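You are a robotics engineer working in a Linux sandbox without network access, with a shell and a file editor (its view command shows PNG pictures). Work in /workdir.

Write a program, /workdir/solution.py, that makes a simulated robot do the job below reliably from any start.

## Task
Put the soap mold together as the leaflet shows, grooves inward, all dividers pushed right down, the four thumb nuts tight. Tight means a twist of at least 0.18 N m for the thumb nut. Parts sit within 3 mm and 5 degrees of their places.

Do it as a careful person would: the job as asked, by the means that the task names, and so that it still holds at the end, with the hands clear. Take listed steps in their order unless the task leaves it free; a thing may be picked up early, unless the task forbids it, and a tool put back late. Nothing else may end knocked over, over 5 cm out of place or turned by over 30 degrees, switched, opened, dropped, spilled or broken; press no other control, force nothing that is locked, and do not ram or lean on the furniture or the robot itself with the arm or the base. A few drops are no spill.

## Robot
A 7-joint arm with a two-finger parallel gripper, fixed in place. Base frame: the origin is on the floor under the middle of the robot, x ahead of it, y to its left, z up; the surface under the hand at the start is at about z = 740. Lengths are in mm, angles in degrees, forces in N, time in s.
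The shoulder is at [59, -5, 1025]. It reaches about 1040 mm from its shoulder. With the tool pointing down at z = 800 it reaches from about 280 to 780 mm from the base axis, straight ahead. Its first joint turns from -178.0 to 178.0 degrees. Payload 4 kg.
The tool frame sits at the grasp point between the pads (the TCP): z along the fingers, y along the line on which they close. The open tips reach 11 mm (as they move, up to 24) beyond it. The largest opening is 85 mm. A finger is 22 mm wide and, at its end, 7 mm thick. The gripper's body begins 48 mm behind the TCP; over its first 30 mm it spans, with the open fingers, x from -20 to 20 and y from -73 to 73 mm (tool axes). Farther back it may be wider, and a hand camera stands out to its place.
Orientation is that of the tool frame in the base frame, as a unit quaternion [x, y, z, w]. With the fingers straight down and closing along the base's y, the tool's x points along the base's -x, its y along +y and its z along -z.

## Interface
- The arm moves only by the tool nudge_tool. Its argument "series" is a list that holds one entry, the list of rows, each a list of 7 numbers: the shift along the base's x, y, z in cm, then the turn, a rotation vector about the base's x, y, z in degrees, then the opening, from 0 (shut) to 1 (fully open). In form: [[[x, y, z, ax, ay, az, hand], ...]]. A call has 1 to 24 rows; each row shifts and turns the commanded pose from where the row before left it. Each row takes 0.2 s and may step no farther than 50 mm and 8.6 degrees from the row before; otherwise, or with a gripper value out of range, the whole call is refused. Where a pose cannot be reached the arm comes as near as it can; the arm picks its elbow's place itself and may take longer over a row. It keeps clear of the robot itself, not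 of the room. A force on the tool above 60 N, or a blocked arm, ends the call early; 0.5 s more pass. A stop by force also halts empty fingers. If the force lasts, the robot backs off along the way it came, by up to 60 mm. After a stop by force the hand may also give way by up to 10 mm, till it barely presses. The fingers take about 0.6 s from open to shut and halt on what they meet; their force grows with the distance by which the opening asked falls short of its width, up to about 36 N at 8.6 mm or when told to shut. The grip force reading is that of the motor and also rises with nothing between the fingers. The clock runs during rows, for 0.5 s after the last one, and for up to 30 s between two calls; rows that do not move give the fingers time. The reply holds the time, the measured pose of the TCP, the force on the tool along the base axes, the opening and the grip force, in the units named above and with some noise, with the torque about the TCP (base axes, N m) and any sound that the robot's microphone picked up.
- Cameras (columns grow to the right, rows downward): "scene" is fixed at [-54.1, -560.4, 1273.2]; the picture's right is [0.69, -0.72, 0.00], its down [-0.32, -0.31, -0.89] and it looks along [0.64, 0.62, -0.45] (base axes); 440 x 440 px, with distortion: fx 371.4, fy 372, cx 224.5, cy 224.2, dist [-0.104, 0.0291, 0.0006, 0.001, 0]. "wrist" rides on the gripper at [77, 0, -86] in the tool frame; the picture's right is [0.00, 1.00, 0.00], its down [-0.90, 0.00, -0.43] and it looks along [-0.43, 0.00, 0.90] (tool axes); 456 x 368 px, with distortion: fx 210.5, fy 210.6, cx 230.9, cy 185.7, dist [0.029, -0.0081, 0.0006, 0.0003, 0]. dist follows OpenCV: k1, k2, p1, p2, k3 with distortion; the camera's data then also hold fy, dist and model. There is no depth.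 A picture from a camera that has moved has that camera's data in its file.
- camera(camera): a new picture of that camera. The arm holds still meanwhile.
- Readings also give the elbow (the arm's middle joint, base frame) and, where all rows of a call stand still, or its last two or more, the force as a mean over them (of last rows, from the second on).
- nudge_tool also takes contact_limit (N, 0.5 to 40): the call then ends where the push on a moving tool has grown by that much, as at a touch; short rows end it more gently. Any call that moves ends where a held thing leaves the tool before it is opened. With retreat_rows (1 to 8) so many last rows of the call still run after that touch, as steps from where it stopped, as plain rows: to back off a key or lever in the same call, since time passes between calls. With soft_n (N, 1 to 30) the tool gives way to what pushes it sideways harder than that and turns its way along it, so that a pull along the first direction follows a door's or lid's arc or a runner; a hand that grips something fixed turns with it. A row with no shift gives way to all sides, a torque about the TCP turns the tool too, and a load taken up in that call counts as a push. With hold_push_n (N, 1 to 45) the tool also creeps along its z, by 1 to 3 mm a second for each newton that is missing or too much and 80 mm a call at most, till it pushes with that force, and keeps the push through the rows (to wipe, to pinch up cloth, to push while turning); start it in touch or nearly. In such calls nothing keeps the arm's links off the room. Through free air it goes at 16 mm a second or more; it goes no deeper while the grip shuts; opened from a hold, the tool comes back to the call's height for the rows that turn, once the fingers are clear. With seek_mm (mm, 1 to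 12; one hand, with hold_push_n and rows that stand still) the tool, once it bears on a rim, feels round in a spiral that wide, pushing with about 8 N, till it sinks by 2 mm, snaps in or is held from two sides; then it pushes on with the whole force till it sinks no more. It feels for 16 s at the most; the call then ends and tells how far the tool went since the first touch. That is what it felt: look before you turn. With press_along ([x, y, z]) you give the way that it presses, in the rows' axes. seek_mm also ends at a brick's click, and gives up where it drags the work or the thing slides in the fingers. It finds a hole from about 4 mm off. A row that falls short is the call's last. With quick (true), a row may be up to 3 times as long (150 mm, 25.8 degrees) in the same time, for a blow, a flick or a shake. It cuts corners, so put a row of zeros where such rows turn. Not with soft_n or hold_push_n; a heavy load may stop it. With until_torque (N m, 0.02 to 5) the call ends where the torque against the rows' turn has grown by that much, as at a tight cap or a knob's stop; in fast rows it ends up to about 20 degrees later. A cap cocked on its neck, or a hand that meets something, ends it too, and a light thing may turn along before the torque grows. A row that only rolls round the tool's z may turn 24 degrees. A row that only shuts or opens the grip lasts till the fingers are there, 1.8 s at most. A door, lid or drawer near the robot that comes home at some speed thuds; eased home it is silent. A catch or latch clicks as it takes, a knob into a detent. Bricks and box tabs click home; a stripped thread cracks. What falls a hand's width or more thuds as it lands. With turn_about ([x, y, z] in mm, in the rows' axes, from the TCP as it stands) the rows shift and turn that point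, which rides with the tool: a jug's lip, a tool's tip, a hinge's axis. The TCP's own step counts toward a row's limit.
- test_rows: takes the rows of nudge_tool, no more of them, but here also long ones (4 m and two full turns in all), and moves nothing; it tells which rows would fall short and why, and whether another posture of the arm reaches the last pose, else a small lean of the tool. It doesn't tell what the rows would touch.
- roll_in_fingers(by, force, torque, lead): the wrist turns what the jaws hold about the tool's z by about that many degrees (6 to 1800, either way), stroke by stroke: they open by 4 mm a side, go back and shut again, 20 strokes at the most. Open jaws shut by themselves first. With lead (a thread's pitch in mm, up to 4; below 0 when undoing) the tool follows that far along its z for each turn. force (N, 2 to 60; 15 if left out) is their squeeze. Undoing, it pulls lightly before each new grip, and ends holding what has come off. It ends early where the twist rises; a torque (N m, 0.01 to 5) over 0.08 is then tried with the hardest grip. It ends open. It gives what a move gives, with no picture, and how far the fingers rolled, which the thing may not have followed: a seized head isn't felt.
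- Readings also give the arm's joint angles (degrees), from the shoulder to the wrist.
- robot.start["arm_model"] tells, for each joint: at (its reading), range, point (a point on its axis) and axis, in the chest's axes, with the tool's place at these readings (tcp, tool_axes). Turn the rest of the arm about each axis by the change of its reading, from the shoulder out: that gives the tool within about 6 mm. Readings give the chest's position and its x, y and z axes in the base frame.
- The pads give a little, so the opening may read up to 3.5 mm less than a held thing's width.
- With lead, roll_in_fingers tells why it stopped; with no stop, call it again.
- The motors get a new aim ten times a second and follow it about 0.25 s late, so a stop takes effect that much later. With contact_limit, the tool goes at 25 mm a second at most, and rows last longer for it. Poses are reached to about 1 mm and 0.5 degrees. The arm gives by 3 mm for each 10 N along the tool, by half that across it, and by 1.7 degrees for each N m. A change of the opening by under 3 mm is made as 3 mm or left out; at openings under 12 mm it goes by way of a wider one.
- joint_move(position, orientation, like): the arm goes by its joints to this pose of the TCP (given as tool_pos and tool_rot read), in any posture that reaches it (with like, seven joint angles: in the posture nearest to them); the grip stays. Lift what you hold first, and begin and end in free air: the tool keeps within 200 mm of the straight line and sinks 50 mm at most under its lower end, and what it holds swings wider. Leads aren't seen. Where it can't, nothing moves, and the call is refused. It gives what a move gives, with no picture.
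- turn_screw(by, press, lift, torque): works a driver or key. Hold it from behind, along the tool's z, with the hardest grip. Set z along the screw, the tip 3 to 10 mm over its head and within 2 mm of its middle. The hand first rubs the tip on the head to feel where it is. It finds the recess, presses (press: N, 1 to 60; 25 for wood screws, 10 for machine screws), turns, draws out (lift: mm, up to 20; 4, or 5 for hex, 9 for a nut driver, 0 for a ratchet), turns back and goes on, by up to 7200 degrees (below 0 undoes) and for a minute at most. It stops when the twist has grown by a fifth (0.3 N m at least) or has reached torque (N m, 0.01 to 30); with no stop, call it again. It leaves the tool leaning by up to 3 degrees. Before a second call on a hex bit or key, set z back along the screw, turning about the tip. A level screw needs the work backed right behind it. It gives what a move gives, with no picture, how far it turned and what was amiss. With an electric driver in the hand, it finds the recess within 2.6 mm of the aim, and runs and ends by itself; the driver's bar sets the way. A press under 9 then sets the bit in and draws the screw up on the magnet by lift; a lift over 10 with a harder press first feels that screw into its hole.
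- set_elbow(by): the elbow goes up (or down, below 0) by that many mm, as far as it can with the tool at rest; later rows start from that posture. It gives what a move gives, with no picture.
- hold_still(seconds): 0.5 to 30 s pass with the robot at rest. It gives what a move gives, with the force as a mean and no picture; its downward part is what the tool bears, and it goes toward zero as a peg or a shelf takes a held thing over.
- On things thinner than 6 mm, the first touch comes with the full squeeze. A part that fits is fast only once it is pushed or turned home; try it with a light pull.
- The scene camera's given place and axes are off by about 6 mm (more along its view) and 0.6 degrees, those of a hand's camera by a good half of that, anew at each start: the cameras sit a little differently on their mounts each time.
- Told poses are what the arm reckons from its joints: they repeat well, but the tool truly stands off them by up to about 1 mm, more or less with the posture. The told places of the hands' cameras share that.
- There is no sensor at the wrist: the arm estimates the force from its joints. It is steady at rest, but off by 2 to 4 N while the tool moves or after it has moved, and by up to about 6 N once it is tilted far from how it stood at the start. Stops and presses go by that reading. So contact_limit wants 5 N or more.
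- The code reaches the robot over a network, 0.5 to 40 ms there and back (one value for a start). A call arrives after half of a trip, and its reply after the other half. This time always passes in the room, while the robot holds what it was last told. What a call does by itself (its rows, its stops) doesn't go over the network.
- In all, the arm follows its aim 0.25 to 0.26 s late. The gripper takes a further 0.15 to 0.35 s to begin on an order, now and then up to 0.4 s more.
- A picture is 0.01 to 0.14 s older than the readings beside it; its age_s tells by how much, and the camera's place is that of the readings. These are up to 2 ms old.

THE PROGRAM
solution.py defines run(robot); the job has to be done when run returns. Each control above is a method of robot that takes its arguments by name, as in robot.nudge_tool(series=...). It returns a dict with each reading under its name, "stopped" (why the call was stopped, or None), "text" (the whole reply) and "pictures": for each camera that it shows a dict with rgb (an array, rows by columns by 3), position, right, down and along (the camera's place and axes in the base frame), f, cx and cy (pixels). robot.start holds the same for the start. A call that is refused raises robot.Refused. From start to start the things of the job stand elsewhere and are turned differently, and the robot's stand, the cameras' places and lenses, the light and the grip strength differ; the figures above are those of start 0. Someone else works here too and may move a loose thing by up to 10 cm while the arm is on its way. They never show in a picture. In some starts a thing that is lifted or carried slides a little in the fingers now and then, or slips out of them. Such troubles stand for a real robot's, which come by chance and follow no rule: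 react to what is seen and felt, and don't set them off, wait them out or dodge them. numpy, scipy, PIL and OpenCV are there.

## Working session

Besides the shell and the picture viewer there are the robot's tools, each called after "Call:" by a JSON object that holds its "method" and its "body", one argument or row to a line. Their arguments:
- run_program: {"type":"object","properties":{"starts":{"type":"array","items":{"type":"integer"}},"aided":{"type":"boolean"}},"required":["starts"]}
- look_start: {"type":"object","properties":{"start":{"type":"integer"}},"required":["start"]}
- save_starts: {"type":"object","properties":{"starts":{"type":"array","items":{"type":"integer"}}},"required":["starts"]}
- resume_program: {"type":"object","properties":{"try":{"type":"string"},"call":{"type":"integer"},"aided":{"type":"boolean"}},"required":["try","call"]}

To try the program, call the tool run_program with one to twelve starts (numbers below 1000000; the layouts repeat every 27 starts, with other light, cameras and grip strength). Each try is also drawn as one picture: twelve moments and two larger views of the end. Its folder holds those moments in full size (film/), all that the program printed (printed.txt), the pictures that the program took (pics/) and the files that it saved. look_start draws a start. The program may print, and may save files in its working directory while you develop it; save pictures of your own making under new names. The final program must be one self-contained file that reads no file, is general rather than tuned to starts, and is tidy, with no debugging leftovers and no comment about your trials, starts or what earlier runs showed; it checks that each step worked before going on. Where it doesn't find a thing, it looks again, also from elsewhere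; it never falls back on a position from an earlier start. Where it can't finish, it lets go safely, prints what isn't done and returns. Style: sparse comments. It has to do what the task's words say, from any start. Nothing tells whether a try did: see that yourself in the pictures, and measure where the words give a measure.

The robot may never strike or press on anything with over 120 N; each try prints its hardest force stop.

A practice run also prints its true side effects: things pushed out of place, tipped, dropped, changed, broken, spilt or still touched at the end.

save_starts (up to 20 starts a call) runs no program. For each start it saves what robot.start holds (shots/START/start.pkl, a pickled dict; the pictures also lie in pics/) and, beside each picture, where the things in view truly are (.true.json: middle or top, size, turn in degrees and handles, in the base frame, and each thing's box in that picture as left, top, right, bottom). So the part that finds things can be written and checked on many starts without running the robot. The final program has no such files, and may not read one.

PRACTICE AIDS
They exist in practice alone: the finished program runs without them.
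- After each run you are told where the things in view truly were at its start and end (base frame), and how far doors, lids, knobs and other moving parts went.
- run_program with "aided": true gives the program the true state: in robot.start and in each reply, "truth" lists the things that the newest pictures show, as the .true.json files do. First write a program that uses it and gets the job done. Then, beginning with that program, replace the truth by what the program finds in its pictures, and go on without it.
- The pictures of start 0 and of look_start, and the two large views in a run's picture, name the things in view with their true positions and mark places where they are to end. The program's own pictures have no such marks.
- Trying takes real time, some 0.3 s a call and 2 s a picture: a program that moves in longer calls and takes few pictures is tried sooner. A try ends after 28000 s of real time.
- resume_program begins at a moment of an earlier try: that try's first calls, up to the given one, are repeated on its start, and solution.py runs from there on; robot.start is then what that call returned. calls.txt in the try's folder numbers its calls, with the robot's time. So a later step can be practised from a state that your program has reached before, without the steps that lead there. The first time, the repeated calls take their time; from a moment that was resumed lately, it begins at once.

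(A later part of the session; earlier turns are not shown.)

```bash
cd /workdir && cat src/30_search.py src/40_arm.py
```

```text
# ---------------------------------------------------------------- searching

CELL = 2.0
RING = np.array([turn(Z * angle) @ X for angle in range(0, 360, 30)])
WORK_AREA = (280.0, -600.0, 960.0, 800.0)
# log(green / red), log(blue / green), least and greatest brightness; a batten looks paler where it glares
COLOURS = {'base': [(-0.02, -0.04, 150, 999)], 'side': [(-0.38, -0.47, 45, 170)], 'end': [(-0.38, -0.47, 45, 170)],
           'long divider': [(-0.01, -0.03, 110, 999)], 'cross divider': [(0.16, 0.07, 70, 999)],
           'batten': [(-0.28, -0.23, 25, 190), (-0.2, -0.11, 100, 215)], 'nut': [(0.0, 0.0, 0, 100)]}


def likeness(rgb, shape):
    r, g, b = cv2.split(cv2.log(rgb + 4))
    light = rgb.mean(2)
    return np.max([np.exp(-((g - r - warm) / 0.16) ** 2 - ((b - g - yellow) / 0.18) ** 2)
                   * np.clip(np.minimum(light - darkest, lightest - light) / 20 + 1, 0, 1)
                   for warm, yellow, darkest, lightest in COLOURS[shape.name]], axis=0)


class Plan:
    """The views laid into one level plane: where they agree on edges and on a part's colour."""

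    def __init__(self, views, shape, z, area):
        self.corner = np.array(area[:2])
        x, y = np.meshgrid(*[np.arange(a, b, 4 * CELL) + 2 * CELL for a, b in zip(area, area[2:])], indexing='ij')
        grid, size = np.stack([x, y, 0 * x + z], -1), (4 * x.shape[1], 4 * x.shape[0])
        total, count = np.zeros((3, *size[::-1]), np.float32), 1e-3
        for view in views:
            uv, seen = view.project(grid)
            seen[seen] = ~view.hidden(grid[seen], [])
            if not seen.any():
                continue
            seen = cv2.resize(seen.astype(np.float32), size) > 0.9
            rgb, novel = (cv2.remap(m, cv2.resize(uv.astype(np.float32), size), None, cv2.INTER_LINEAR)
                          for m in (view.soft, view.novel))
            gx, gy = (cv2.Sobel(cv2.log(rgb + 12), -1, *d, scale=1 / 8) for d in ((0, 1), (1, 0)))
            xx, yy, xy = (cv2.GaussianBlur(cv2.transform(m, np.ones((1, 3))), (3, 3), 0)
                          for m in (gx * gx, gy * gy, gx * gy))
            scale = novel / (xx + yy + 0.004)
            total += np.array([(yy - xx) * scale, -2 * xy * scale, likeness(rgb, shape)]) * seen
            count = count + seen.astype(np.float32)
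        self.margin = int((shape.length / 2 + 30) / CELL)
        self.cos, self.sin, self.colour = np.pad(total / count, [(0, 0)] + [(self.margin,) * 2] * 2, 'edge')
        self.size = total.shape[1:]

    def mean(self, layer, offsets):
        """For each cell, the mean of the layer at these offsets from it."""
        out = np.zeros(self.size, np.float32)
        for i, j in np.round(np.asarray(offsets) / CELL).astype(int) + self.margin:
            out += layer[i:i + self.size[0], j:j + self.size[1]]
        return out / len(offsets)

    def peaks(self, score, count, least, apart):
        for _ in range(count):
            cell = np.unravel_index(score.argmax(), score.shape)
            if score[cell] < least:
                return
            yield cell, self.corner + (np.array(cell) + 0.5) * CELL
            cv2.circle(score, (int(cell[1]), int(cell[0])), int(apart / CELL), 0, -1)

    def rectangles(self, length, width, count):
        """Middles and headings of the best matches to a rectangle."""
        along, across = np.linspace(-0.5, 0.5, 10) * (length - 8), np.array([-0.3, 0.3]) * width
        flanks = [(u, s * width / 2) for u in along for s in (-1, 1)]
        tips = [(s * length / 2, v) for v in across for s in (-1, 1)]
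        beyond = [(s * (length / 2 + 10), v) for v in across for s in (-1, 1)]
        face = [(u, across[i % 2] * (width > 8)) for i, u in enumerate(along)]
        best, yaws = np.zeros(self.size, np.float32), np.zeros(self.size, np.float32)
        for yaw in np.linspace(0, 180, int(length / 3), endpoint=False):
            R, a = turn(Z * yaw)[:2, :2].T, np.radians(2 * yaw)
            edge = self.cos * np.float32(np.cos(a)) + self.sin * np.float32(np.sin(a))
            score = (np.maximum(self.mean(edge, flanks @ R) - 0.15 * self.mean(edge, tips @ R), 0)
                     * (self.mean(self.colour, face @ R) - 0.15 * self.mean(self.colour, beyond @ R)))
            yaws[score > best] = yaw
            best = np.maximum(best, score)
        return [(*xy, yaws[cell]) for cell, xy in self.peaks(best, count, 0.12, 24)]

    def discs(self, radius, count):
        ring = RING[:, :2]
        inside = self.mean(self.colour, np.r_[ring[::2] * 0.4 * radius, ring * 0.7 * radius])
        score = inside - 1.2 * self.mean(self.colour, ring * (radius + 12))
        return [(*xy, 0.0) for _, xy in self.peaks(score, count, 0.2, 1.7 * radius)]


HALF_TURN = flat(0, 0, 0, 180)
# rough height of the top of a loose part, and how loosely it may lie (mm and degrees)
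RESTING = {SIDE: (792.0, (6, 6, 5, 2, 2, 3)), END: (793.0, (6, 6, 4, 1.5, 1.5, 3)),
           LONG: (794.0, (6, 3, 2, 1, 1, 3)), CROSS: (794.0, (6, 3, 2, 1, 1, 3)),
           BATTEN: (755.0, (8, 8, 6, 12, 4, 4)), NUT: (760.0, (5, 5, 6, 20, 20, 0))}


def around(point, reach):
    return (point[0] - reach, point[1] - reach, point[0] + reach, point[1] + reach)


def middle(part):
    return apply(part.T, (0, 0, part.shape.height / 2))


def gap(points, part):
    """Distances of these points from the part's bulk."""
    local, boxes = apply(inv(part.T), points)[..., None, :], part.shape.boxes
    return np.linalg.norm(np.maximum(np.maximum(boxes[:, 0] - local, local - boxes[:, 1]), 0), axis=-1).min(-1)


def core(part):
    """Points spread over the middle plane of a part."""
    s = part.shape
    across = (Y if s.width > s.height else Z) * (max(s.width, s.height) / 2 - 8)
    line = np.linspace(-1, 1, 15)[:, None] * X * (s.length / 2 - 8) + Z * s.height / 2
    return apply(part.T, np.r_[line - across, line, line + across])


def overlap(a, b):
    return (gap(core(a) + 3 * Z, b) < 0.25 * min(a.shape.width, a.shape.height) + 1).sum() > 2


def credible(part, scene):
    """Whether enough of a fitted part is in sight, and it is not sunk into anything."""
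    return (part.support > 0.4 and part.seen > 15 + 0.6 * part.shape.length
            and apply(part.T, part.shape.points)[:, 2].min() > TABLE_Z - 6 and not any(overlap(part, p) for p in scene))


def standing(part, views, scene):
    """How well the views bear out a part: by its edges, if they are not other parts' edges, and by its colour."""
    if not credible(part, scene):
        return 0.0
    pixels = [np.round(v.outline(part, scene)[2]).astype(int).T for v in views]
    novel = np.concatenate([v.novel[rows, columns] for v, (columns, rows) in zip(views, pixels)]).mean()
    colours = np.vstack([v.colours(core(part), scene) for v in views] + [np.zeros((1, 3), np.float32)])
    return (part.support * np.sqrt(min(1, part.seen / (1.5 * part.shape.length + 60))) * min(1, 0.35 + novel)
            * min(1, 0.4 + likeness(colours[None], part.shape).mean()))


def poise(part, props):
    """A factor against a part that is neither plainly seen nor borne by the table or the props, if given."""
    if not props or part.support > 0.8 and part.seen > 2 * part.shape.length:
        return 1.0
    own, theirs = apply(part.T, part.shape.points), np.vstack([apply(p.T, p.shape.points) for p in props])
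    feet = np.r_[own[np.min([own[:, 2] - TABLE_Z] + [gap(own, p) for p in props], axis=0) < 5],
                 theirs[gap(theirs, part) < 3]]
    return 1.0 if len(feet) and ((feet - middle(part)) @ RING.T).max(0).min() > -6 else 0.6


def fallen(part):
    return part.shape is not NUT and tilt_of(part.T) > 20


def about_middle(shape, vector):
    return pose(Z * shape.height / 2, turn(vector)) @ flat(0, 0, -shape.height / 2)


def ways_round(part):
    """The poses of a part that differ only in where its grooves or slots are."""
    turns = {SIDE: [Z], END: [Z], LONG: [X], CROSS: [X]}.get(part.shape, [])
    return [part.T] + [part.T @ about_middle(part.shape, 180 * axis) for axis in turns]


def nut_rests(nut, views, floor):
    """For each way in which a nut may lie about here, the pose that best fills the nut-coloured patches.

    Gives that pose, its slack and a merit.
    """
    centre, half, play = middle(nut), 24, 12
    ticks = np.arange(-half - play, half + play + 1)
    cells = np.stack(np.meshgrid(ticks, ticks, 0, indexing='ij'), -1)[:, :, 0] + centre
    patches = []
    for view in views:
        uv, seen = view.project(cells)
        seen[seen] = ~view.hidden(cells[seen], [])
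        if seen[half + play, half + play]:
            rgb = cv2.remap(view.soft, uv.astype(np.float32), None, cv2.INTER_LINEAR)
            patch = np.maximum(likeness(rgb, NUT), np.clip((45 - rgb.mean(2)) / 15, 0, 0.5)) - 0.5
            patches.append((view.eye[:3, 3], (patch * seen).astype(np.float32)))
    ring = np.c_[np.cos(np.arange(16) * np.pi / 8), np.sin(np.arange(16) * np.pi / 8), np.zeros(16)]
    # blur takes about a millimetre off a patch
    drums = [np.r_[ring * (r - 1) + Z * (z + 1), ring * (r - 1) + Z * (NUT_H - 1)]
             for r, z in ((COLLAR_R, 0), (NUT_R, COLLAR_H))]

    def match(height, way, tilt):
        T = pose((*centre[:2], height), turn(Z * way) @ turn(Y * tilt)) @ flat(0, 0, -NUT_H / 2)
        score, area = np.zeros((1, 1)), len(patches) * np.pi * NUT_R ** 2
        for eye, patch in patches:
            mask = np.zeros((2 * half + 1,) * 2, np.uint8)
            for rays in (apply(T, drum) - eye for drum in drums):
                shadow = (eye + rays * (centre[2] - eye[2]) / rays[:, 2:] - centre)[:, 1::-1] + half
                cv2.fillConvexPoly(mask, cv2.convexHull(np.int32(16 * shadow)), 1, shift=4)
            score = score + cv2.matchTemplate(patch, mask.astype(np.float32), cv2.TM_CCORR) / area
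        return score.max(), shifted(T, (*np.subtract(np.unravel_index(score.argmax(), score.shape), play), 0))

    levels = {floor(centre[:2] + 10 * r[:2]) for r in ring[::4]}
    ways = [([(z + NUT_H / 2, 0, tilt) for z in levels], (2, 2, 0.2, 0.3, 0.3, 0), 0.11) for tilt in (0, 180)]
    ways += [([(z + NUT_R - 0.3, quarter + way, 90) for z in levels for way in range(-45, 45, 15)],
              (0.3, 2, 2, 8, 1, 0), 0.11)
             for quarter in range(0, 360, 90)]
    ways += [([(min(levels) + 9 + tilt / 15, way, abs(over - tilt)) for tilt in (20, 42) for way in range(0, 360, 45)],
              (3, 3, 3, 15, 15, 0), 0) for over in (0, 180)]
    rests = [(*max((match(*w) for w in poses), key=lambda m: m[0]), slack, bonus) for poses, slack, bonus in ways]
    best = max(r[0] for r in rests)
    return [(T, slack, bonus + 3 * (score - best)) for score, T, slack, bonus in rests]


def refine(part, views, scene, floor):
    """Fits a loose part, trying the ways round that a rough search can't tell apart."""
    shape, tries = part.shape, []
    slack = RESTING[shape][1] if tilt_of(part.T) < 3 or shape is BATTEN else (5, 5, 5, 6, 4, 4)
    starts = [(shifted(T, Z * z), slack, -0.1 * (tilt_of(T) > 150))
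              for T in ways_round(part) for z in ((0, -4.5, 4.5) if shape is BATTEN else (0,))]
    for T, slack, merit in nut_rests(part, views, floor) if shape is NUT else starts:
        tries.append(Part(shape, T))
        fit(views, tries[-1:], slack, scene, (4, 2.5, 1.5, 1.5), FIXED)
        tries[-1].slack, tries[-1].merit = slack, tries[-1].support + merit
        log('      try', describe(tries[-1]), '%.2f' % merit) if VERBOSE else 0  #DBG
    return max(tries, key=lambda p: p.merit)


def fallen_guesses(shape, views, area):
    """Poses to try for a fallen part, from its outline at several levels."""
    size = (0, shape.width, shape.height)
    for z in (755, 770, 790, 810, 830, 855):
        plan = Plan(views, shape, z, area)
        for rolls in ((90, 50, -50), (20, -20), (0,)):
            for x, y, yaw in plan.rectangles(shape.length, np.abs(turn(X * rolls[0])[1]) @ size, 3):
                for roll, pitch in product(rolls, (0, -10, 10, -20, 20) if z > 760 else (0,)):
                    T = flat(x, y, z - 0.4 * np.abs(turn(X * roll)[2]) @ size - shape.height / 2, yaw)
                    yield T @ about_middle(shape, Y * pitch) @ about_middle(shape, X * roll)


def find_fallen(shape, views, area, scene, props):
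    """The likeliest part of this shape in the area, in whatever way it has come to lie; may be none."""
    plain = slab(shape.name, shape.length, shape.width, shape.height)

    def fitted(model, T, slack=(10, 10, 10, 20, 8, 8), reaches=(9, 6, 4, 2.5, 1.5)):
        part = Part(model, T)
        fit(views, [part], slack, scene, reaches, FIXED)
        part.merit, part.slack = standing(part, views, scene) * poise(part, props), slack
        return part

    def leaders(parts, count):
        kept = []
        for part in sorted(parts, key=lambda p: -p.merit):
            if len(kept) < count and all(gap(core(part), p).max() > 3 for p in kept):
                kept.append(part)
        for p in kept[:6 * VERBOSE]: log('     try', describe(p), '%.2f' % p.merit, poise(p, props))  #DBG
        return kept

    tries = [fitted(plain, T) for T in fallen_guesses(shape, views, area)]
    for count in (5, 3):
        for part in leaders(tries, count):
            level = unit(inv(part.T)[:3, :3] @ np.cross(Z, part.T[:3, 0]))
            for s in (-1, 1):
                tries += [fitted(plain, T) for T in [part.T @ flat(s * 20, 0, 0), shifted(part.T, s * 12 * Z)] + [
                    part.T @ about_middle(shape, s * vector) for vector in (20 * X, 8 * level, 16 * level)]]
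    starts = [T for p in leaders(tries, 3)
              for T in ways_round(Part(shape, p.T @ about_middle(shape, 180 * X * (p.T[2, 2] < 0))))]
    best = max((fitted(shape, T @ flat(x, 0, 0), (10, 5, 5, 6, 4, 4), (6, 4, 2.5, 1.5, 1.5))
                for T in starts for x in (0, -14, 14, -28, 28)), key=lambda p: p.merit, default=None)
    log('    fallen', best and describe(best), best and '%.2f' % best.merit)  #DBG
    return [best] if best and best.merit > 0.45 else []


def find(shape, views, area, scene, floor, count, props=()):
    """The likeliest loose parts of this shape in the area, the best first. Nothing in scene is found.

    With props, the things that it may lie on, a part is also looked for as fallen.
    """
    z = RESTING[shape][0]
    for view in views if props else ():
        view.explain(scene)
    plan = Plan(views, shape, z, area)
    known = sum(p.shape is shape for p in scene)
    guesses = (plan.discs(NUT_R, count + known + 4) if shape is NUT
               else plan.rectangles(shape.length, shape.width, count + known + 9))
    guesses = [Part(shape, flat(x, y, z - shape.height, yaw)) for x, y, yaw in guesses]
    found = []

    def admit(part):
        rivals = [p for p in found if overlap(part, p) or overlap(p, part)]
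        if all(part.merit > p.merit for p in rivals):
            found[:] = [p for p in found if p not in rivals] + [part]

    for rank, part in enumerate(g for g in guesses if not any(overlap(g, p) for p in scene)):
        if shape is not NUT and rank > count + 2 and len(found) >= count:
            break
        part = refine(part, views, scene + [p for p in found if not overlap(part, p)], floor)
        if shape is BATTEN and part.support < 0.65:
            part = slid(part, views, scene)
        part.merit = part.support - 0.1 * rank if shape is NUT else standing(part, views, scene) - 0.02 * rank
        log('    cand', describe(part))  #DBG
        if credible(part, scene) and (shape is NUT or part.merit > 0.33):
            admit(part)
    sure = [p for p in found if p.support > 0.75]
    if props and shape is not NUT and len(sure) < count:
        for part in find_fallen(shape, views, area, scene + sure, props):
            admit(part)
    return sorted(found, key=lambda p: -p.merit)[:count]


def slid(part, views, scene):
    """The best fit of a long part among places along its length, where its flanks fit equally well."""
    tries = [Part(part.shape, T @ flat(x, 0, 0)) for T in ways_round(part) for x in (-24, -16, -8, 8, 16, 24)]
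    for other in tries:
        fit(views, [other], part.slack, scene, (4, 2.5, 1.5, 1.5), FIXED)
        other.slack = part.slack
    return max([part] + tries,
               key=lambda p: (p.support - 0.08 * (p is not part)) * min(1, p.seen / (0.8 * part.seen + 1)))


def facing(part, views, scene):
    """How much better the views, each on its own, show a board's grooves where they are taken to be than opposite."""
    scene, score, weight = [p for p in scene if p is not part], 0.0, 1e-6
    for view in views:
        rivals = [Part(part.shape, T) for T in ways_round(part)]
        for rival in rivals:
            fit([view], [rival], (1.5, 1.5, 0.5, 0.3, 0.3, 0.5), scene, (3, 2, 1.5, 1.5), FIXED)
            lights = [np.log(view.colours(apply(rival.T, notch), scene) + 5).mean(1) for notch in part.shape.notches]
            rival.merit = rival.support + 0.12 * sum(abs(c[0] - c[1:].mean()) for c in lights if len(c) == 3)
        seen = min(p.seen for p in rivals)
        score, weight = score + seen * (rivals[0].merit - rivals[1].merit), weight + seen
    log('   facing %.2f' % (score / weight))  #DBG
    return score / weight


def calibrate(views, rough):
    """Corrects the camera's mount, which all views share; gives the base, with the support of its worst view."""
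    mount, hands = views[0].mount, [v.hand for v in views]

    def trial(start, T):
        mount[:], base = start, Part(BASE, T)
        fit(views, [base], (20, 20, 0.2, 0.05, 0.05, 10), reaches=(10, 7, 4, 3, 2, 1.5, 1.5),
            mount_error=(4, 4, 4, 0.4, 0.4, 0.4))
        singles = [Part(BASE, base.T) for _ in views]
        for view, hand, single in zip(views, hands, singles):
            fit([view], [single], FIXED, reaches=(1.5,), view_error=FIXED)
            view.hand = hand
        worst = min(p.support for p in singles)
        base.merit, base.support = 2 * base.support + worst, worst
        log('   calibrate', describe(base), base.merit, np.array([p.support for p in singles]))  #DBG
        return base, mount.copy()

    starts = [(shifted(mount, (x, y, 0)), shifted(rough.T, hands[0][:3, :3] @ (x, y, 0) * [1, 1, 0]))
              for x, y in product((0, -6, 6), repeat=2)]
    tries = sorted((trial(*start) for start in starts), key=lambda t: -t[0].merit)
    tries += [trial(start, base.T) for base, start in tries[:3]]
    base, mount[:] = max(tries, key=lambda t: t[0].merit)
    return base


def merged(parts):
    """One rigid part, in the frame of the first, for parts that stand square to it."""
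    whole = Shape('mold', 300.0, 204.0, STUD_TOP)
    for part in parts:
        T, s = inv(parts[0].T) @ part.T, part.shape
        whole.add(apply(T, s.points), s.tangents @ T[:3, :3].T)
        whole.barrels += [(*apply(T, (x, y, 0))[:2], r, z0 + T[2, 3], z1 + T[2, 3]) for x, y, r, z0, z1 in s.barrels]
        boxes = np.sort(apply(T, s.boxes), axis=1)
        whole.boxes = np.r_[whole.boxes, boxes + [[0.3], [-0.3]]]
    return Part(whole, parts[0].T)

# ---------------------------------------------------------------- arm

DOWN = np.diag([1.0, -1.0, -1.0])
SHOULDER = np.array([60.0, 0.0, 1025.0])
UPPER_ARM, FOREARM, WRIST_TO_TCP = 420.8, 314.3, 309.5
FULL_OPENING, WRIST_BEND = 85.0, 112.0
ROW_UNITS = np.array([10, 10, 10, 1, 1, 1])
OUT_OF_REACH, LEANT = 'out of reach', 'leant on'


class Trouble(Exception):
    """A step did not work."""


class Dropped(Trouble):
    """A part has left the fingers."""


def aim(p, side=0.0, lean=0.0):
    """A hand pose pointing down with its camera toward heading `side`, leaning toward the camera."""
    return pose(p, turn(Z * side) @ turn(-Y * lean) @ DOWN)


def wrist_of(T):
    return T[:3, 3] - WRIST_TO_TCP * T[:3, 2] - SHOULDER


def lean_and_roll(T):
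    """The hand's lean as a rotation vector, and its roll measured from the arm's own heading."""
    axis = np.cross(-Z, T[:3, 2])
    lean = unit(axis) * np.degrees(np.arctan2(norm(axis), -T[2, 2]))
    return lean, wrap(heading(turn(-lean) @ T[:3, 0]) - heading(wrist_of(T)))


def elbow_angles(w):
    """The upper arm's angle from upright and the elbow's bend for this place of the wrist."""
    d = min(norm(w), UPPER_ARM + FOREARM - 1)
    bend = 180 - np.degrees(np.arccos((UPPER_ARM ** 2 + FOREARM ** 2 - d * d) / (2 * UPPER_ARM * FOREARM)))
    lift = np.degrees(np.arccos((UPPER_ARM ** 2 + d * d - FOREARM ** 2) / (2 * UPPER_ARM * d)))
    return 90 - np.degrees(np.arcsin(w[2] / norm(w))) - lift, bend


def reachable(T, stretch=726.0):
    w = wrist_of(T)
    if not (248 < norm(w) < stretch and norm(w[:2]) > 150):
        return False
    slope = np.radians(sum(elbow_angles(w)))
    forearm = np.r_[np.sin(slope) * unit(w[:2]), np.cos(slope)]
    return forearm @ T[:3, 2] > np.cos(np.radians(WRIST_BEND)) and abs(lean_and_roll(T)[1]) < 160 - 50 * abs(T[2, 1])


def elbow_up(T):
    """Joint angles near those that reach T with the elbow on top."""
    w = wrist_of(T)
    (upper, bend), (lean, roll) = elbow_angles(w), lean_and_roll(T)
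    return [float(a) for a in (heading(w), upper, 0, bend, 0, 180 - upper - bend - norm(lean), roll)]


def difference(A, B):
    return np.r_[B[:3, 3] - A[:3, 3], rotvec(B[:3, :3] @ A[:3, :3].T)]


def between(A, B, step, angle=8.0):
    """Poses from A to B, easing in and out; the wrist never rolls through its stop."""
    (lean_a, roll_a), (lean_b, roll_b) = lean_and_roll(A), lean_and_roll(B)
    side_a, side_b = roll_a + heading(wrist_of(A)), roll_b + heading(wrist_of(B))
    size = max(norm(B[:3, 3] - A[:3, 3]) / step, (norm(lean_b - lean_a) + abs(side_b - side_a)) / angle)
    count = max(1, int(np.ceil(size)))
    paces = np.r_[0.5, np.ones(count - 1), 0.5] if count > 1 else np.ones(1)
    return [pose(A[:3, 3] + s * (B[:3, 3] - A[:3, 3]),
                 turn(lean_a + s * (lean_b - lean_a)) @ turn(Z * (side_a + s * (side_b - side_a))) @ DOWN)
            for s in np.cumsum(paces) / paces.sum()]


class Arm:
    def __init__(self, robot):
        self.robot, self.reading = robot, robot.start
        self.asked = FULL_OPENING
        self.aimed = self.T
        picture = robot.start['pictures']['wrist']
        u, _, vt = np.linalg.svd(np.array([picture[k] for k in ('right', 'down', 'along')], float).T)
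        self.mount = inv(self.T) @ pose(picture['position'], u @ vt)

    @property
    def T(self):
        return pose(self.reading['tool_pos'], Rotation.from_quat(self.reading['tool_rot']).as_matrix())

    @property
    def opening(self):
        return self.reading['grip_width']

    force = property(lambda self: np.array(self.reading['contact_force']))  #DBG
    def call(self, control, **arguments):
        try:
            self.reading = control(**arguments)
        except self.robot.Refused as refusal:
            raise Trouble(f'a move was refused ({refusal})') from refusal

    def look(self):
        return View(self.robot.camera(camera='wrist')['pictures']['wrist'], self.T, self.opening, self.mount)

    def follow(self, path, **options):
        """Runs through these poses, one a row; tells why the arm was stopped, if it was."""
        for i in range(0, len(path), 24):
            rows, end = [], self.aimed
            for T in path[i:i + 24]:
                row = np.round(difference(end, T) / ROW_UNITS, 2)
                end = pose(end[:3, 3] + 10 * row[:3], turn(row[3:]) @ end[:3, :3])
                rows.append([float(v) for v in (*row, self.asked / FULL_OPENING)])
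            self.call(self.robot.nudge_tool, series=[rows], **options)
            remarks = (remark for remark in (LEANT, OUT_OF_REACH) if remark in self.reading['text'])
            stop = self.reading['stopped'] or next(remarks, None)
            self.aimed = self.T if stop else end
            if stop:
                if 'left the tool' in stop:
                    raise Dropped('a part slipped out of the fingers')
                return stop
        return None

    def move(self, *goals, step=45.0, **options):
        path = [self.aimed]
        for goal in goals:
            path += between(path[-1], goal, step)
        return self.follow(path[1:], **options)

    def slide(self, by, step=45.0, **options):
        return self.move(shifted(self.aimed, by), step=step, **options)

    def grip(self, opening):
        self.asked = float(np.clip(opening, 0, FULL_OPENING))
        self.follow([self.aimed])

    def spin(self, by):
        """Turns the hand on the spot, to the left as seen from above."""
        start = self.aimed
        return self.follow([start @ flat(0, 0, 0, -a) for a in np.linspace(0, by, int(abs(by) / 8) + 2)[1:]])

    def roll(self, by, torque):
        """Screws what is between the fingers and unwinds the wrist; gives the angle rolled and why it stopped."""
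        self.call(self.robot.roll_in_fingers, by=by, force=15, torque=torque, lead=float(np.sign(by)))
        self.aimed, self.asked = self.T, self.opening
        rolled, stop, wrist = (self.reading[key] for key in ('fingers rolled', 'stopped', 'joint angles'))
        log('  roll', by, rolled, stop, self.T[:3, 3], lean_and_roll(self.T)[1], wrist)  #DBG
        self.spin(np.clip(wrist[6], -100, 100) - wrist[6])
        return rolled, stop

    def unfold(self, T):
        """Goes to T by the joints, into the posture with the elbow on top."""
        self.call(self.robot.joint_move, position=[float(v) for v in T[:3, 3]], like=elbow_up(T),
                  orientation=[float(v) for v in Rotation.from_matrix(T[:3, :3]).as_quat()])
        self.aimed = self.T if self.reading['stopped'] else T
```

```bash
cd /workdir && cat src/45_grasp.py && sed -n 1,420p src/50_job.py
```

```text
# ---------------------------------------------------------------- grasps and viewpoints

FINGER_HALF_WIDTH = 11.0
# half width and thickness of a finger from this far behind its tip
FINGER_STEPS = ((FINGER_HALF_WIDTH, 7.5, 0), (8, 13, 5), (8, 19, 16), (8, 25, 28), (20, 32, 40))
# distances behind the TCP and radii of balls that enclose the wrist
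WRIST_BALLS = np.array([(130, 165, 200, 235, 270, WRIST_TO_TCP), (48, 50, 52, 60, 72, 85)])
TRAVEL_Z = 915.0
NUT_LEANS, SKEWS = (0, 15, 30, 45, 55, -15, -28), (0, 15, -15, 28, -28, 40, -40)
# the hand's pose in a part's frame before and after the pads have squared the part, and the opening that it needs
Grasp = namedtuple('Grasp', 'hand squared opening cost')


def hand_bulk(opening):
    s, y, tip = Shape('hand', 0, 0, 0), opening / 2, tip_length(opening) - 1
    for side, (half, thick, back) in product((-1, 1), FINGER_STEPS):
        s.box(-half, half, *sorted((side * y, side * (y + thick))), -80, tip - back)
    s.box(-20, 20, -55, 55, -80, -44)
    s.box(-46, 46, -46, 46, -200, -78)
    s.box(46, 98, -30, 30, -125, -70)
    return s


def clearance(hand, opening, parts):
    """How near the hand comes to the table and these parts."""
    bulk = Part(hand_bulk(opening), hand)
    corners = apply(hand, [(b[i, 0], b[j, 1], b[1, 2]) for b in bulk.shape.boxes for i in (0, 1) for j in (0, 1)])
    near = [p for p in parts if gap(hand[:3, 3], p) < 130]
    spine = apply(hand, -np.outer(WRIST_BALLS[0], Z))
    low = (spine[:, 2] - WRIST_BALLS[1]).min()
    return min([corners[:, 2].min() - TABLE_Z, low - TABLE_Z] + [gap(corners, p).min() for p in near]
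               + [gap(apply(p.T, p.shape.points), bulk).min() for p in near]
               + [(gap(spine, p) - WRIST_BALLS[1]).min() for p in parts if low < BOARD_Z + STUD_TOP + 10])


def grasp(shape, offset, side, lean, depth, skew=0.0):
    """The hand's pose in the part's frame, with the lowest fingertip corner `depth` under its top."""
    a, tip = np.radians(lean), tip_length(shape.width) - 1
    z = shape.height - depth + tip * np.cos(a) + FINGER_HALF_WIDTH * abs(np.sin(a))
    back = np.tan(a) * (z - shape.height + depth / 2)
    return flat(0, 0, 0, side) @ flat(offset, 0, 0, skew) @ aim((-back, 0, z), 0, lean)


def top_grasps(shape, skews=(0,)):
    """Grasps of a standing part; fingers that come askew turn it as they shut."""
    offsets = {SIDE: (35, 0, -35), BATTEN: (0, -30, 30, -55, 55)}.get(shape, (0,))
    depths = (8.5, 7, 5.5, 4) if shape is BATTEN else (32, 26, 20)
    leans = (0, 10, 20, -10) if shape is CROSS else (0, 10, 20, 30, 40, 50, -10, -20)
    for side, lean, offset, depth, skew in product((0, 180), leans, offsets, depths, skews):
        cost = max(lean, -2 * lean) + 0.3 * abs(offset - offsets[0]) + 40 * (1 - depth / depths[0]) + abs(skew)
        a = np.radians(abs(skew))
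        yield Grasp(grasp(shape, offset, side, lean, depth, skew), grasp(shape, offset, side, lean, depth),
                    (shape.width + 2 * FINGER_HALF_WIDTH * np.sin(a)) / np.cos(a), cost)


def aslant_grasps():
    """Grasps of a batten that the hand cannot come square to; more askew, a leaning pad would ride over it."""
    for side, lean, offset, depth, skew, cant in product((0, 180), range(0, 51, 10), (0, -30, 30, -55, 55),
                                                         (10.5, 8.5, 6.5), (0, 8, -8, 15, -15), (0, 5, -5, 9, -9)):
        yield Grasp(about_middle(BATTEN, X * cant) @ grasp(BATTEN, offset, side, lean, depth, skew),
                    grasp(BATTEN, offset, side, lean, depth), BATTEN.width + 0.5 * abs(skew),
                    lean + 0.3 * abs(offset) - 7 * depth + 2 * abs(skew) + abs(cant))


def face_grasps(part):
    """Grasps of a leaning or fallen part by its faces; fingers that come canted turn its top as they shut."""
    shape, cants = part.shape, (0, 12, 24) if fallen(part) else (0, 12, 24, 34, -12, -24)
    for side, lean, offset, depth, cant in product((0, 180), (0, 25, -25), (0, 20, -20, 35, -35, 50, -50),
                                                   (24, 15), cants):
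        G = grasp(shape, offset, side, lean, depth)
        pivot = Z * (0 if fallen(part) else shape.height - depth / 2)
        yield Grasp(pose(pivot, turn(-X * cant * np.copysign(1, part.T[2, 1]))) @ pose(-pivot) @ G, G,
                    shape.width + (2 * shape.height if fallen(part) else depth) * np.sin(np.radians(abs(cant))),
                    0.6 * abs(lean) + 0.3 * abs(offset) + 2 * (24 - depth) + abs(cant))


def edge_grasps(part):
    """Grasps of a lying part from above, by its long edges."""
    shape, size = part.shape, (0, part.shape.width, part.shape.height)
    up = unit(part.T[2, :3] * [0, 1, 1])
    if abs(up[2]) > 0.55:
        return
    frame = pose(Z * shape.height / 2, np.c_[X, np.cross(up, X), up])
    span, height = np.abs(frame[:3, 1:3].T) @ size
    lying, far = Shape(shape.name, shape.length, span, height), 70 if shape is SIDE else shape.length / 2 - 20
    for side, lean, offset in product((0, 180), (0, 15, 30, -15), np.linspace(-far, far, 7)):
        G = frame @ flat(0, 0, -height / 2) @ grasp(lying, offset, side, lean, height - 3)
        yield Grasp(G, G, span, 2 * abs(lean) + 0.2 * abs(offset))


def laid_flat(part):
    """The part's pose on a level place, with the face up that is up now and its top toward -y."""
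    shape = part.shape
    return pose(Z * shape.width / 2, turn(X * 90)) @ flat(0, 0, -shape.height / 2, 180 * (part.T[2, 1] < 0))


def span_of(shape, G):
    """A part's size between the pads."""
    return float(np.abs(G[:3, 1]) @ (shape.length, shape.width, shape.height))


def way_out(part, hand):
    """The way in which open fingers come off a part."""
    out = unit(np.cross(part.T[:3, 0], hand[:3, 1]))
    return Z if part.shape is NUT else -np.sign(out @ hand[:3, 2]) * out


def nut_grasp(nut, way, lean, depth):
    """The hand around a nut's head, with the lowest fingertip corner `depth` under the head's middle."""
    a, sign = np.radians(abs(lean)) + 1e-6, np.copysign(1, lean)
    ahead = sign * (min(5 / np.tan(a), 2 * FINGER_HALF_WIDTH * np.cos(a)) - 5 * np.tan(a)) / 2
    corner = apply(nut.T, Z * (COLLAR_H + NUT_H) / 2) - turn(Z * way) @ (ahead, 0, depth)
    return aim(corner, way, lean) @ flat(sign * FINGER_HALF_WIDTH, 0, 1 - tip_length(NUT.width))


def unrest(grip, lean):
    """How far from upright a held nut comes to lie if let go with this lean; on its rim is halfway."""
    tilt = tilt_of(aim((0, 0, 0), 0, lean) @ grip)
    return (tilt if tilt < 58 else 100 + 4 * abs(tilt - 92)) + 0.2 * abs(lean)


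def raised(T, z):
    """T lifted to z, and drawn toward the robot as far as the arm's reach demands."""
    T = shifted(T, Z * max(0.0, z - T[2, 3]))
    while norm(wrist_of(T)) > 724:
        T = shifted(T, -5 * unit(wrist_of(T) * [1, 1, 0]))
    return T


def vantage(point, eye_z, mount, leans=(25, 35, 15, 45, 5, 55, -5)):
    """A hand pose from which the camera, at height eye_z, sees the point clear of the fingers."""
    side = 0.6 * heading(point)
    for lean in leans:
        eye = np.r_[point[:2], eye_z] - (eye_z - point[2]) * np.tan(np.radians(lean - 14)) * (turn(Z * side) @ X)
        T = aim((0, 0, 0), side, lean)
        T = shifted(T, eye - T[:3, :3] @ mount[:3, 3])
        if reachable(T):
            return T
    if norm(point[:2]) > 500:
        return raised(aim(np.r_[point[:2], eye_z - 110], side, max(leans)), 0)
    return aim(np.r_[360 * unit(point[:2]), eye_z - 90], side)


# ---------------------------------------------------------------- the mold

class Seat:
    """Where a part belongs on the base.

    rims are the heights over that at which its tips, `tip` from its middle, must find an opening; rest is
    a place beside the seat where it can be pressed level; lead keeps a tip off the bottom of its groove.
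    """

    def __init__(self, shape, place, rest, rims, tip=0.0, lead=0.0):
        self.shape, self.T, self.rest, self.rims, self.tip, self.lead = shape, flat(*place), rest, rims, tip, lead
        self.part = None


def seats():
    top, both = BASE_H + WALL_H, (-1, 1)
    return ([Seat(SIDE, (0, s * STUD_Y, BASE_H, 90 + 90 * s), (12, 0, STUD_TOP - BASE_H), STUD_STEPS - BASE_H, STUD_X)
             for s in both]
            + [Seat(END, (s * END_X, 0, BASE_H, 90 * s), (0, 13, WALL_H), [WALL_H], END.length / 2, 2.0) for s in both]
            + [Seat(LONG, (0, -s * LONG_Y, BASE_H, 90 + 90 * s), (0, STUD_Y - LONG_Y, WALL_H),
                    [WALL_H], LONG.length / 2, 1.5) for s in both]
            + [Seat(CROSS, (s * CROSS_X, 0, BASE_H, 90), (6, 12, WALL_H), [WALL_H], CROSS.length / 2, 0.5)
               for s in (0, -1, 1)]
            + [Seat(BATTEN, (s * STUD_X, 0, top, 90), (0, 65 * s, 0), STUD_STEPS - top, STUD_Y) for s in both]
            + [Seat(NUT, (x, y, top + BATTEN_H), (0, -0.45 * y, 0), [NUT_H])
               for x, y in (STUDS[i] for i in (0, 3, 1, 2))])


# offsets (along the part, away from the blocked tip; across it) that are tried in turn
GROOVE_FEELERS = [(0, 0), (0.8, 0.5), (0.8, -0.5), (1.8, 0), (1, 2), (1, -2),
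                  (2.8, 0.5), (2.2, -2), (2.2, 2), (-1, 0), (3.8, 0)]
HOLE_FEELERS = [(0, 0)] + [(r * np.cos(a), r * np.sin(a))
                           for r, count, first in ((1.3, 6, 0), (2.4, 6, 0.5), (2.6, 6, 0), (3.6, 12, 0.5))
                           for a in (np.argsort(np.arange(count) % 2, kind='stable') + first) * 2 * np.pi / count]
WIGGLES = [(0, 0)] + [(s * b, s * a) for b, a in ((0, 0.6), (0.7, 0), (0, 1.2), (0.7, 0.9), (0.7, -0.9), (1.4, 0))
                      for s in (1, -1)]
# offsets through which a tip is swung on a rim until it drops in
GROOVE_SWING = [(0.7, 1.3), (-0.7, 1.3), (-0.7, -1.3), (0.7, -1.3)]
HOLE_SWING = [(along, way * across) for along, way in ((0, 1), (1.1, -1), (-1.1, 1)) for across in (-3.5, 0, 3.5)]
THREAD_H, SEATED = 6.0, 2.7
TORQUE = 0.3


def headroom(shape):
    """The clearance under a carried part that allows for its sliding down in the fingers."""
    return min(shape.height, 32) + 12


class Job:
    def __init__(self, robot):
        self.arm, self.seats = Arm(robot), seats()
        self.untested = [s for s in self.seats if s.shape is NUT]
        self.board = self.base = None
        self.held = self.grip = self.full_grip = self.span = self.origin = None
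        self.loose, self.views, self.surveys, self.white = [], [], 0, np.ones(3, np.float32)
        self.homes, self.pushes, self.attempt, self.random = {}, [], 0, np.random.default_rng(0)

    @property
    def placed(self):
        return [s.part for s in self.seats if s.part]

    @property
    def scene(self):
        return [self.base] + self.placed + self.loose

    def scene_for(self, shape):
        """What a loose part of this shape must not be confused with: the racks' rails look like battens."""
        return self.scene + [Part(RACKS, self.board)] * (shape is BATTEN)

    def whim(self):
        """A chance cost, so that a step that failed is not done in the same way again."""
        return self.random.uniform(0, 15 * self.attempt)

    def obstacles(self, but=None):
        return [Part(BOARD, self.board), Part(RACKS, self.board), Part(POSTS, self.base.T)] + [
            p for p in self.scene if p is not but]

    def floor(self, xy):
        """The height of the table, the board or the mold at these places."""
        top = TABLE_Z
        for part in [Part(BOARD, self.board), self.base] + self.placed:
            local, boxes = apply(inv(part.T), np.insert(xy, 2, 0, -1))[..., None, :2], part.shape.boxes
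            over = ((boxes[:, 0, :2] < local) & (local < boxes[:, 1, :2])).all(-1)
            top = np.maximum(top, (over * (part.T[2, 3] + boxes[:, 1, 2])).max(-1))
        return top

    # ------------------------------------------------------------ moving and looking

    def go(self, T, z=TRAVEL_Z):
        """To T, over everything on the table."""
        arm, here = self.arm, self.arm.aimed
        z += 55 * max(abs(here[2, 1]), abs(T[2, 1]))
        if self.held:
            hang = max(A[2, 3] - apply(A @ self.grip, self.held.shape.points)[:, 2].min() for A in (here, T))
            z = max(z, BOARD_Z + STUD_TOP + 20 + hang)
        near = norm((T - here)[:2, 3]) < 15 and norm(difference(here, T)[3:]) < 8
        stop = arm.move(*([] if near else [raised(A, z) for A in (here, T) if A[2, 3] < z - 1]), T)
        if stop == OUT_OF_REACH:
            arm.move(raised(arm.aimed, z + 60))
            arm.unfold(raised(T, z + 60))
            stop = arm.move(T)
        if not stop and norm((arm.T - T)[:3, 3]) > 3:
            log('   LAG', difference(arm.T, T))  #DBG
            arm.follow([T] * 3)
            arm.aimed = arm.T
            stop = arm.move(T)
        if stop:
            raise Trouble('the arm was stopped on its way')
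        self.check_held()

    def look_at(self, point, eye_z=1000.0):
        if self.board is not None:
            point = apply(self.board, np.clip(apply(inv(self.board), point), (-480, -250, 0), (540, 130, 100)))
        if self.held:
            self.go(vantage(point, eye_z + 70, self.arm.mount, (10, 0)))
        else:
            self.arm.asked = FULL_OPENING
            self.go(vantage(point, eye_z, self.arm.mount))
        return self.look()

    def look(self):
        view = self.arm.look()
        view.soft *= self.white
        if self.held:
            self.held.T = view.hand @ self.grip
            view.carried = [Part(self.held.shape, self.held.T)]
        keep_view(view)  #DBG
        return view

    def spot_base(self):
        """The base's rough pose, and the views that it took."""
        self.arm.unfold(aim((500, 80, 1020), 0, 25))
        views = []
        for y in (None, -150, 330):
            views.append(self.look() if y is None else self.look_at(np.array([650, y, BOARD_Z]), 1120))
            bases = [Part(BASE, flat(x, y, BOARD_Z, yaw - 180))
                     for x, y, yaw in Plan(views, BASE, BOARD_Z + BASE_H, WORK_AREA).rectangles(*LINER, 3)]
            for base in bases:
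                fit(views, [base], (10, 10, 6, 0.5, 0.5, 5), view_error=FIXED)
                log('    cand', describe(base))  #DBG
            base = max(bases, key=lambda p: p.support, default=None)
            if base and base.support > 0.5:
                return Part(BASE, flat(*base.T[:2, 3], BOARD_Z, yaw_of(base.T))), views
        raise Trouble('the base is not in sight')

    def find_base(self):
        """Finds the base, and corrects the camera's mount and colours on it."""
        for _ in range(3):
            rough, views = self.spot_base()
            for offset, side, lean in (((-90, -170, 930), 0, 15), ((-30, -50, 895), 100, 0), ((-100, 0, 900), 0, 30),
                                       ((-40, 0, 885), 0, 0), ((-30, 50, 895), -100, 0), ((-90, 170, 930), 0, 15)):
                self.go(raised(aim(rough.T[:3, 3] * [1, 1, 0] + offset, side, lean), 0), 880)
                views.append(self.look())
< truncated lines 299-304 >
...support < 0.35:
            raise Trouble('the base could not be measured')
        self.base.T = flat(*self.base.T[:3, 3], yaw_of(self.base.T))
        liner = apply(self.base.T, [(x, y, BASE_H) for x in (-70, 0, 70) for y in (-50, 0, 50)])
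        self.white = 220 / np.median(np.vstack([v.colours(liner, []) for v in views]), axis=0).astype(np.float32)
        for view in views:
            view.soft *= self.white
        self.views = views

    def missing(self, shape):
        return sum(s.shape is shape and not s.part for s in self.seats) - sum(p.shape is shape for p in self.loose)

    def survey(self):
        """Looks over the whole table, each time from other places, for the parts that are missing."""
        anchor = flat(*apply(self.base.T, (0, -35, 0))[:2], BOARD_Z, -90) if self.board is None else self.board
        dx, dy = ((0, 0), (45, 60), (-45, -50), (0, 100))[self.surveys % 4]
        views = [] if self.surveys else self.views
        self.surveys += 1
        for x, y in ((215, 0), (410, 30), (110, -135), (-110, -135), (-235, -40), (-400, 30), (-260, 70)):
            views.append(self.look_at(apply(anchor, (x + dx, y + dy, 20)), 1040))
        if self.surveys > 1:
            views += self.mold_views()
        for shape in (END, LONG, CROSS, SIDE, BATTEN, NUT):
            if shape is SIDE and self.board is None:
                self.board = self.board_under_racks()
                if self.board is None:
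                    return
            if self.missing(shape) > 0:
                props = self.obstacles() if self.surveys > 1 and self.board is not None else ()
                self.loose += find(shape, views, self.table_area(), self.scene_for(shape), self.floor,
                                   self.missing(shape), props)
        for p in self.loose:  #DBG
            log('  loose', describe(p))  #DBG

    def find_dropped(self, shape, T):
        """Looks for a part that left the fingers at T; a board that lies flat is taken to point the same way."""
        views = [self.look_at(np.r_[T[:2, 3] + offset, 770], 1030) for offset in ((0, -60), (50, 0), (0, 60), (-50, 0))]
        found = find(shape, views, self.table_area(T[:3, 3], 220), self.scene_for(shape), self.floor, 1,
                     self.obstacles())
        for part in found:
            if shape in (SIDE, END) and abs(part.T[2, 2]) < 0.1 and part.T[:3, 0] @ T[:3, 0] < 0:
                part.T = part.T @ about_middle(shape, 180 * Y)
        self.loose += found
        log('  DROPPED', T[:3, 3], *map(describe, found))  #DBG

    def table_area(self, point=SHOULDER, reach=1000):
        """The part of the table that lies within this reach of a point."""
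        if self.board is None:
            return WORK_AREA
        corners = np.sort(apply(self.board, list(product(TABLE_AREA[::2], TABLE_AREA[1::2], [0])))[:, :2], axis=0)
        low, high = corners[:2].mean(0), corners[2:].mean(0)
        return np.clip(around(np.clip(point[:2], low, high), reach), [*low, *low], [*high, *high])

    def board_under_racks(self):
        boards = [flat(*p.T[:2, 3], BOARD_Z, wrap(2 * yaw_of(p.T)) / 2 - 90) @ flat(-slot, 0, 0)
                  for p in self.loose for slot in RACK_SLOTS[p.shape.name]]

        def misfit(T):
            return sum(min(20, *(norm(apply(T, (x, 0, 0))[:2] - p.T[:2, 3]) for x in RACK_SLOTS[p.shape.name]))
                       for p in self.loose)
        return min(boards, key=misfit) if len(self.loose) > 2 else None

    def shift_mold(self, T):
        change = flat(*T[:2, 3], BOARD_Z, yaw_of(T)) @ inv(self.base.T)
        for part in [self.base] + self.placed:
            part.T = change @ part.T

    def drawn_mold(self):
        """The mold so far as one rigid part, with everything exactly in its seat."""
        return merged([self.base] + [Part(s.shape, self.base.T @ s.T) for s in self.seats if s.part])

    def track_mold(self, views, start=None):
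        """Corrects the mold's pose as a whole; tells whether the views bear it out."""
        mold = self.drawn_mold()
        if start is not None:
            mold.T = start
        fit(views, [mold], (5, 5, 0.1, 0.05, 0.05, 2), self.loose, (4, 2.5, 1.5, 1.5))
        log('  track', describe(mold), 'moved', untwist(inv(self.base.T) @ mold.T))  #DBG
        if mold.support > 0.5:
            self.shift_mold(mold.T)
        return mold.support > 0.5

    def search_mold(self, views):
        """Finds the mold anew, by its liner or by the top of a side."""
        area, starts = around(self.base.T[:2, 3], 240), []
        if self.seats[0].part:
            for x, y, yaw in Plan(views, SIDE, BOARD_Z + BASE_H + WALL_H, area).rectangles(SIDE.length, SIDE.width, 4):
                starts += [flat(x, y, BOARD_Z, yaw - 180) @ flat(0, s * STUD_Y, 0) for s in (-1, 1)]
        for x, y, yaw in Plan(views, BASE, BOARD_Z + BASE_H, area).rectangles(*LINER, 2):
            starts.append(flat(x, y, BOARD_Z, yaw - 180))
        molds = [Part(self.drawn_mold().shape, T) for T in starts]
        for mold in molds:
            fit(views, [mold], (10, 10, 0.5, 0.05, 0.05, 4), reaches=(6, 4, 2.5, 1.5), view_error=FIXED)
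            log('    cand', describe(mold))  #DBG
        return bool(molds) and self.track_mold(views, max(molds, key=lambda p: p.support).T)

    def mold_views(self, spread=60, eye_z=1000):
        points = [apply(self.base.T, (x, -10, 60)) for x in (-spread, spread)]
        return [self.look_at(p, eye_z) for p in sorted(points, key=lambda p: norm(p - self.arm.aimed[:3, 3]))]

    def check_mold(self):
        """Measures the mold and each part in it."""
        for spread, eye_z in ((60, 1000), (130, 1060), (30, 1120)):
            views = self.mold_views(spread, eye_z)
            if self.track_mold(views):
                break
            if self.search_mold(views):
                views = self.mold_views()
                if self.track_mold(views):
                    break
        else:
            raise Trouble('the mold is not in sight')
        for seat in self.seats:
            if seat.part:
                seat.part.T = self.base.T @ seat.T
        fit(views, [self.base] + self.placed, [(1, 1, 0.1, 0, 0, 0.3)] + [
            (1, 0.7, 1.5, 0.7, 0.5 * (p.shape is not NUT), 0.3 * (p.shape is not NUT)) for p in self.placed],
            self.loose, (3, 2, 1.5, 1.5))
        log('   base', describe(self.base))  #DBG
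        log('   high', *['%.1f/%.2f' % (self.excess(s), s.part.support) for s in self.seats if s.part])  #DBG
        return views

    def excess(self, seat):
        """How far the higher tip of a placed part stands above its seat."""
        T = inv(self.base.T @ seat.T) @ seat.part.T
        return T[2, 3] + abs(T[2, 0]) * seat.shape.length / 2

    def mold_stayed(self, view):
        mold = merged([self.base] + self.placed)
        fit([view], [mold], (5, 5, 0.1, 0.05, 0.05, 2), self.loose, view_error=2 * VIEW_ERROR)
        moved = untwist(inv(self.base.T) @ mold.T)
        log('  stayed', describe(mold), 'moved', moved)  #DBG
        return mold.support > 0.4 and norm(moved[:2]) < 3.5 and abs(moved[5]) < 1

    def mold_lies(self, view):
        """Whether the mold is seen to lie flat on the board."""
        molds = [merged([self.base] + self.placed) for _ in range(2)]
        for mold, reaches in zip(molds, ((4, 2.5, 1.5), (12, 9, 6, 4, 2.5, 1.5))):
            fit([view], [mold], (8, 8, 15, 5, 5, 2), self.loose, reaches, FIXED)
        mold = max(molds, key=lambda p: p.support)
        log('  lies', describe(mold))  #DBG
        return mold.support > 0.48 and (tilt_of(mold.T) < 2 or mold.T[2, 3] < BOARD_Z + 3)

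    def inspect(self, part):
        """Measures a loose part from close by; it may have been moved."""
        self.loose.remove(part)
        shape, scene = part.shape, self.scene_for(part.shape)
        for eye_z in (985, 985, 1060, 985):
            along, across = (turn(Z * yaw_of(part.T)) * (0.15 * shape.length, 35, 0)).T[:2]
            if shape is NUT:
                along, across = X * 15, Y * 50
            points = [middle(part) + s * (along + across) for s in (-1, 1)]
            views = [self.look_at(p, eye_z) for p in sorted(points, key=lambda p: norm(p - self.arm.aimed[:3, 3]))]
            near = refine(part, views, scene, self.floor)
            props = self.obstacles() if fallen(part) else ()
            trust = near.support * poise(near, props)
            log('  near', describe(near), poise(near, props))  #DBG
            if trust < 0.75:
                others = find(shape, views, self.table_area(middle(part), 140), scene, self.floor, 1, props)
                near = others[0] if others and others[0].support > trust + 0.05 else near
            if shape is not NUT and 0.3 < near.support < 0.9:
                near = slid(near, views, scene)
                log('  slid', describe(near))  #DBG
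            if credible(near, scene):
                settled, part = norm(middle(near) - middle(part)) < 40 and eye_z < 1000, near
                if settled and part.support * poise(part, props) > 0.52:
                    self.loose.append(part)
                    self.level(part, views)
                    return part, views
        raise Trouble(f'the {shape.name} is not where it was')

    def rested(self, batten, views, aside):
        """A batten fitted as it would rest on what is under it, if it lay about this much farther to its side."""
        sole = np.array(list(product(np.linspace(-101, 101, 35), np.linspace(-16, 16, 17), [0])))
        scene, views = [p for p in self.scene if p is not batten], [copy(v) for v in views]
        for shift, reaches in ((aside / 2, (6, 4, 2.5)), (0, (4, 2.5)), (0, (2.5, 1.5, 1.5))):
            T = flat(*middle(batten)[:2], 0, yaw_of(batten.T)) @ flat(0, shift, 0)
            floor = self.floor(apply(T, sole + Y * aside / 2)[:, :2])
            pitch, roll, z = linprog(Z, -(sole + Z), -floor, bounds=(None, None)).x
            batten = Part(BATTEN, T @ pose(Z * z, turn(np.degrees([roll, -pitch, 0]))))
            batten.slack = (4, 4, 0.3, 0.5, 0.2, 2)
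            fit(views, [batten], batten.slack, scene, reaches)
        return batten

    def level(self, part, views):
        """Measures a part that stands squarely on the board or the table, or a batten at rest, with that known."""
        floor = self.floor(middle(part)[:2])
        if part.shape is BATTEN:
            rested = max((self.rested(part, views, aside) for aside in (0, -5, 5, -10, 10)), key=lambda p: p.support)
            log('  rested', describe(rested))  #DBG
            if rested.support > max(0.68, part.support - 0.1):
                part.T, part.slack = rested.T, rested.slack
        elif tilt_of(part.T) < (8 if part.shape is NUT else 2) and abs(part.T[2, 3] - floor) < 3.5:
            part.T = flat(*middle(part)[:2], floor, yaw_of(part.T))
            part.slack = (4, 4, 0.3, 0.05, 0.05, 2 * (part.shape is not NUT))
        if part.shape.notches and not fallen(part) and facing(part, views, self.scene) < 0:
            part.T = part.T @ HALF_TURN
        fit(views, [part], part.slack, self.scene, (2.5, 1.5, 1.5))
        log('  level', describe(part), part.slack[2])  #DBG

    # ------------------------------------------------------------ picking and laying down

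    def has_room(self, hand):
        """Whether the hand and the wrist stay over the table."""
        ends = apply(inv(self.board), apply(hand, [(0, 0, 0), (0, 0, -WRIST_TO_TCP)]))
        return (ends[:, 0] - (35, 55)).min() > TABLE_AREA[0] and (ends[:, :2] < TABLE_AREA[2:]).all()

    def plan_grasp(self, part, grasps, goals=()):
        """The best of these grasps that is clear and also serves at one of the goals, and that goal."""
        options = []
        for G, goal in product(grasps, goals or [None]):
            ends = [part.T @ G.hand] + ([goal @ G.squared] if goals else [])
            if (all(reachable(shifted(T, Z * z)) for T, top in zip(ends, (45, 90)) for z in (0, top))
                    and self.has_room(ends[0])):
                strain = sum(0.1 * abs(lean_and_roll(T)[1]) + max(0, norm(wrist_of(T)) - 705) for T in ends)
                options.append((G.cost + strain + self.whim(), G, goal))
        others, studs = self.obstacles(part), [Part(POSTS, self.base.T)]
        for _, G, goal in sorted(options, key=lambda o: o[0]):
            hand, span = part.T @ G.hand, span_of(part.shape, G.squared)
            if goals and (clearance(goal @ G.squared, span + 12, studs) < 4 if goal[2, 2] > 0.5
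                          else clearance(goal @ G.squared, span + 12, others) < 2):
                continue
            for opening in G.opening + np.array([16, 9]):
                way = [(hand, o) for o in np.linspace(opening, span, 3)]
                if fallen(part) or abs(hand[2, 1]) > 0.1:
                    out = way_out(part, hand)
                    way += [(shifted(hand, 22 * out), opening)]
                    way += [(shifted(hand, 45 * out + Z * z), max(opening, 50)) for z in (0, 40)]
                if all(clearance(T, o, others) > 0.7 for T, o in way):
                    return G._replace(opening=opening), goal
        return None, None

    def rack_places(self, shape):
        return [self.homes[shape], self.homes[shape] @ HALF_TURN] if shape in self.homes else []

    def perches(self, part):
        """Poses flat across the near side's top from which a part can be taken by its faces."""
        studs = apply(self.base.T, [(x, y, BASE_H + WALL_H + 2) for x, y in STUDS])
        homes = self.rack_places(part.shape)
        for x, yaw in product((80, 40, 0), (60, -60, 90, -90)):
            place = self.base.T @ flat(np.copysign(x, yaw), -STUD_Y, BASE_H + WALL_H, yaw)
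            perch = Part(part.shape, place @ laid_flat(part))
            if gap(studs, perch).min() > 11 and self.plan_grasp(perch, face_grasps(perch), homes)[0]:
                yield perch.T

    def plan_nut_grasp(self, nut):
        """A grasp from which the nut can be turned upright, or halfway there."""
        axis, options = nut.T[:3, 2], []
        ways = range(-90, 91, 15) if abs(axis[2]) > 0.99 else heading(axis) + np.array([0, 180])
        for way, lean in product(ways, NUT_LEANS):
            cost = min(unrest(inv(aim((0, 0, 0), way, lean)) @ nut.T, then) for then in NUT_LEANS) + 0.8 * abs(lean)
            for opening, depth in product((42, 37), (9, 6, 4.5, 3, 1.5)):
                T = nut_grasp(nut, way, lean, depth)
                if reachable(T) and reachable(shifted(T, Z * 45)) and self.has_room(T):
                    fit_cost = 0.1 * abs(wrap(way)) + 3 * abs(depth - 6 - abs(lean) / 15) - opening
                    options.append((cost + fit_cost + self.whim() / 3, T, opening))
        others = self.obstacles(nut)
        for room, (_, T, opening) in product((1.7, 0.7), sorted(options, key=lambda o: o[0])):
            if clearance(T, opening, others) > room:
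                along = unit(np.cross(axis, T[:3, 1]))
```

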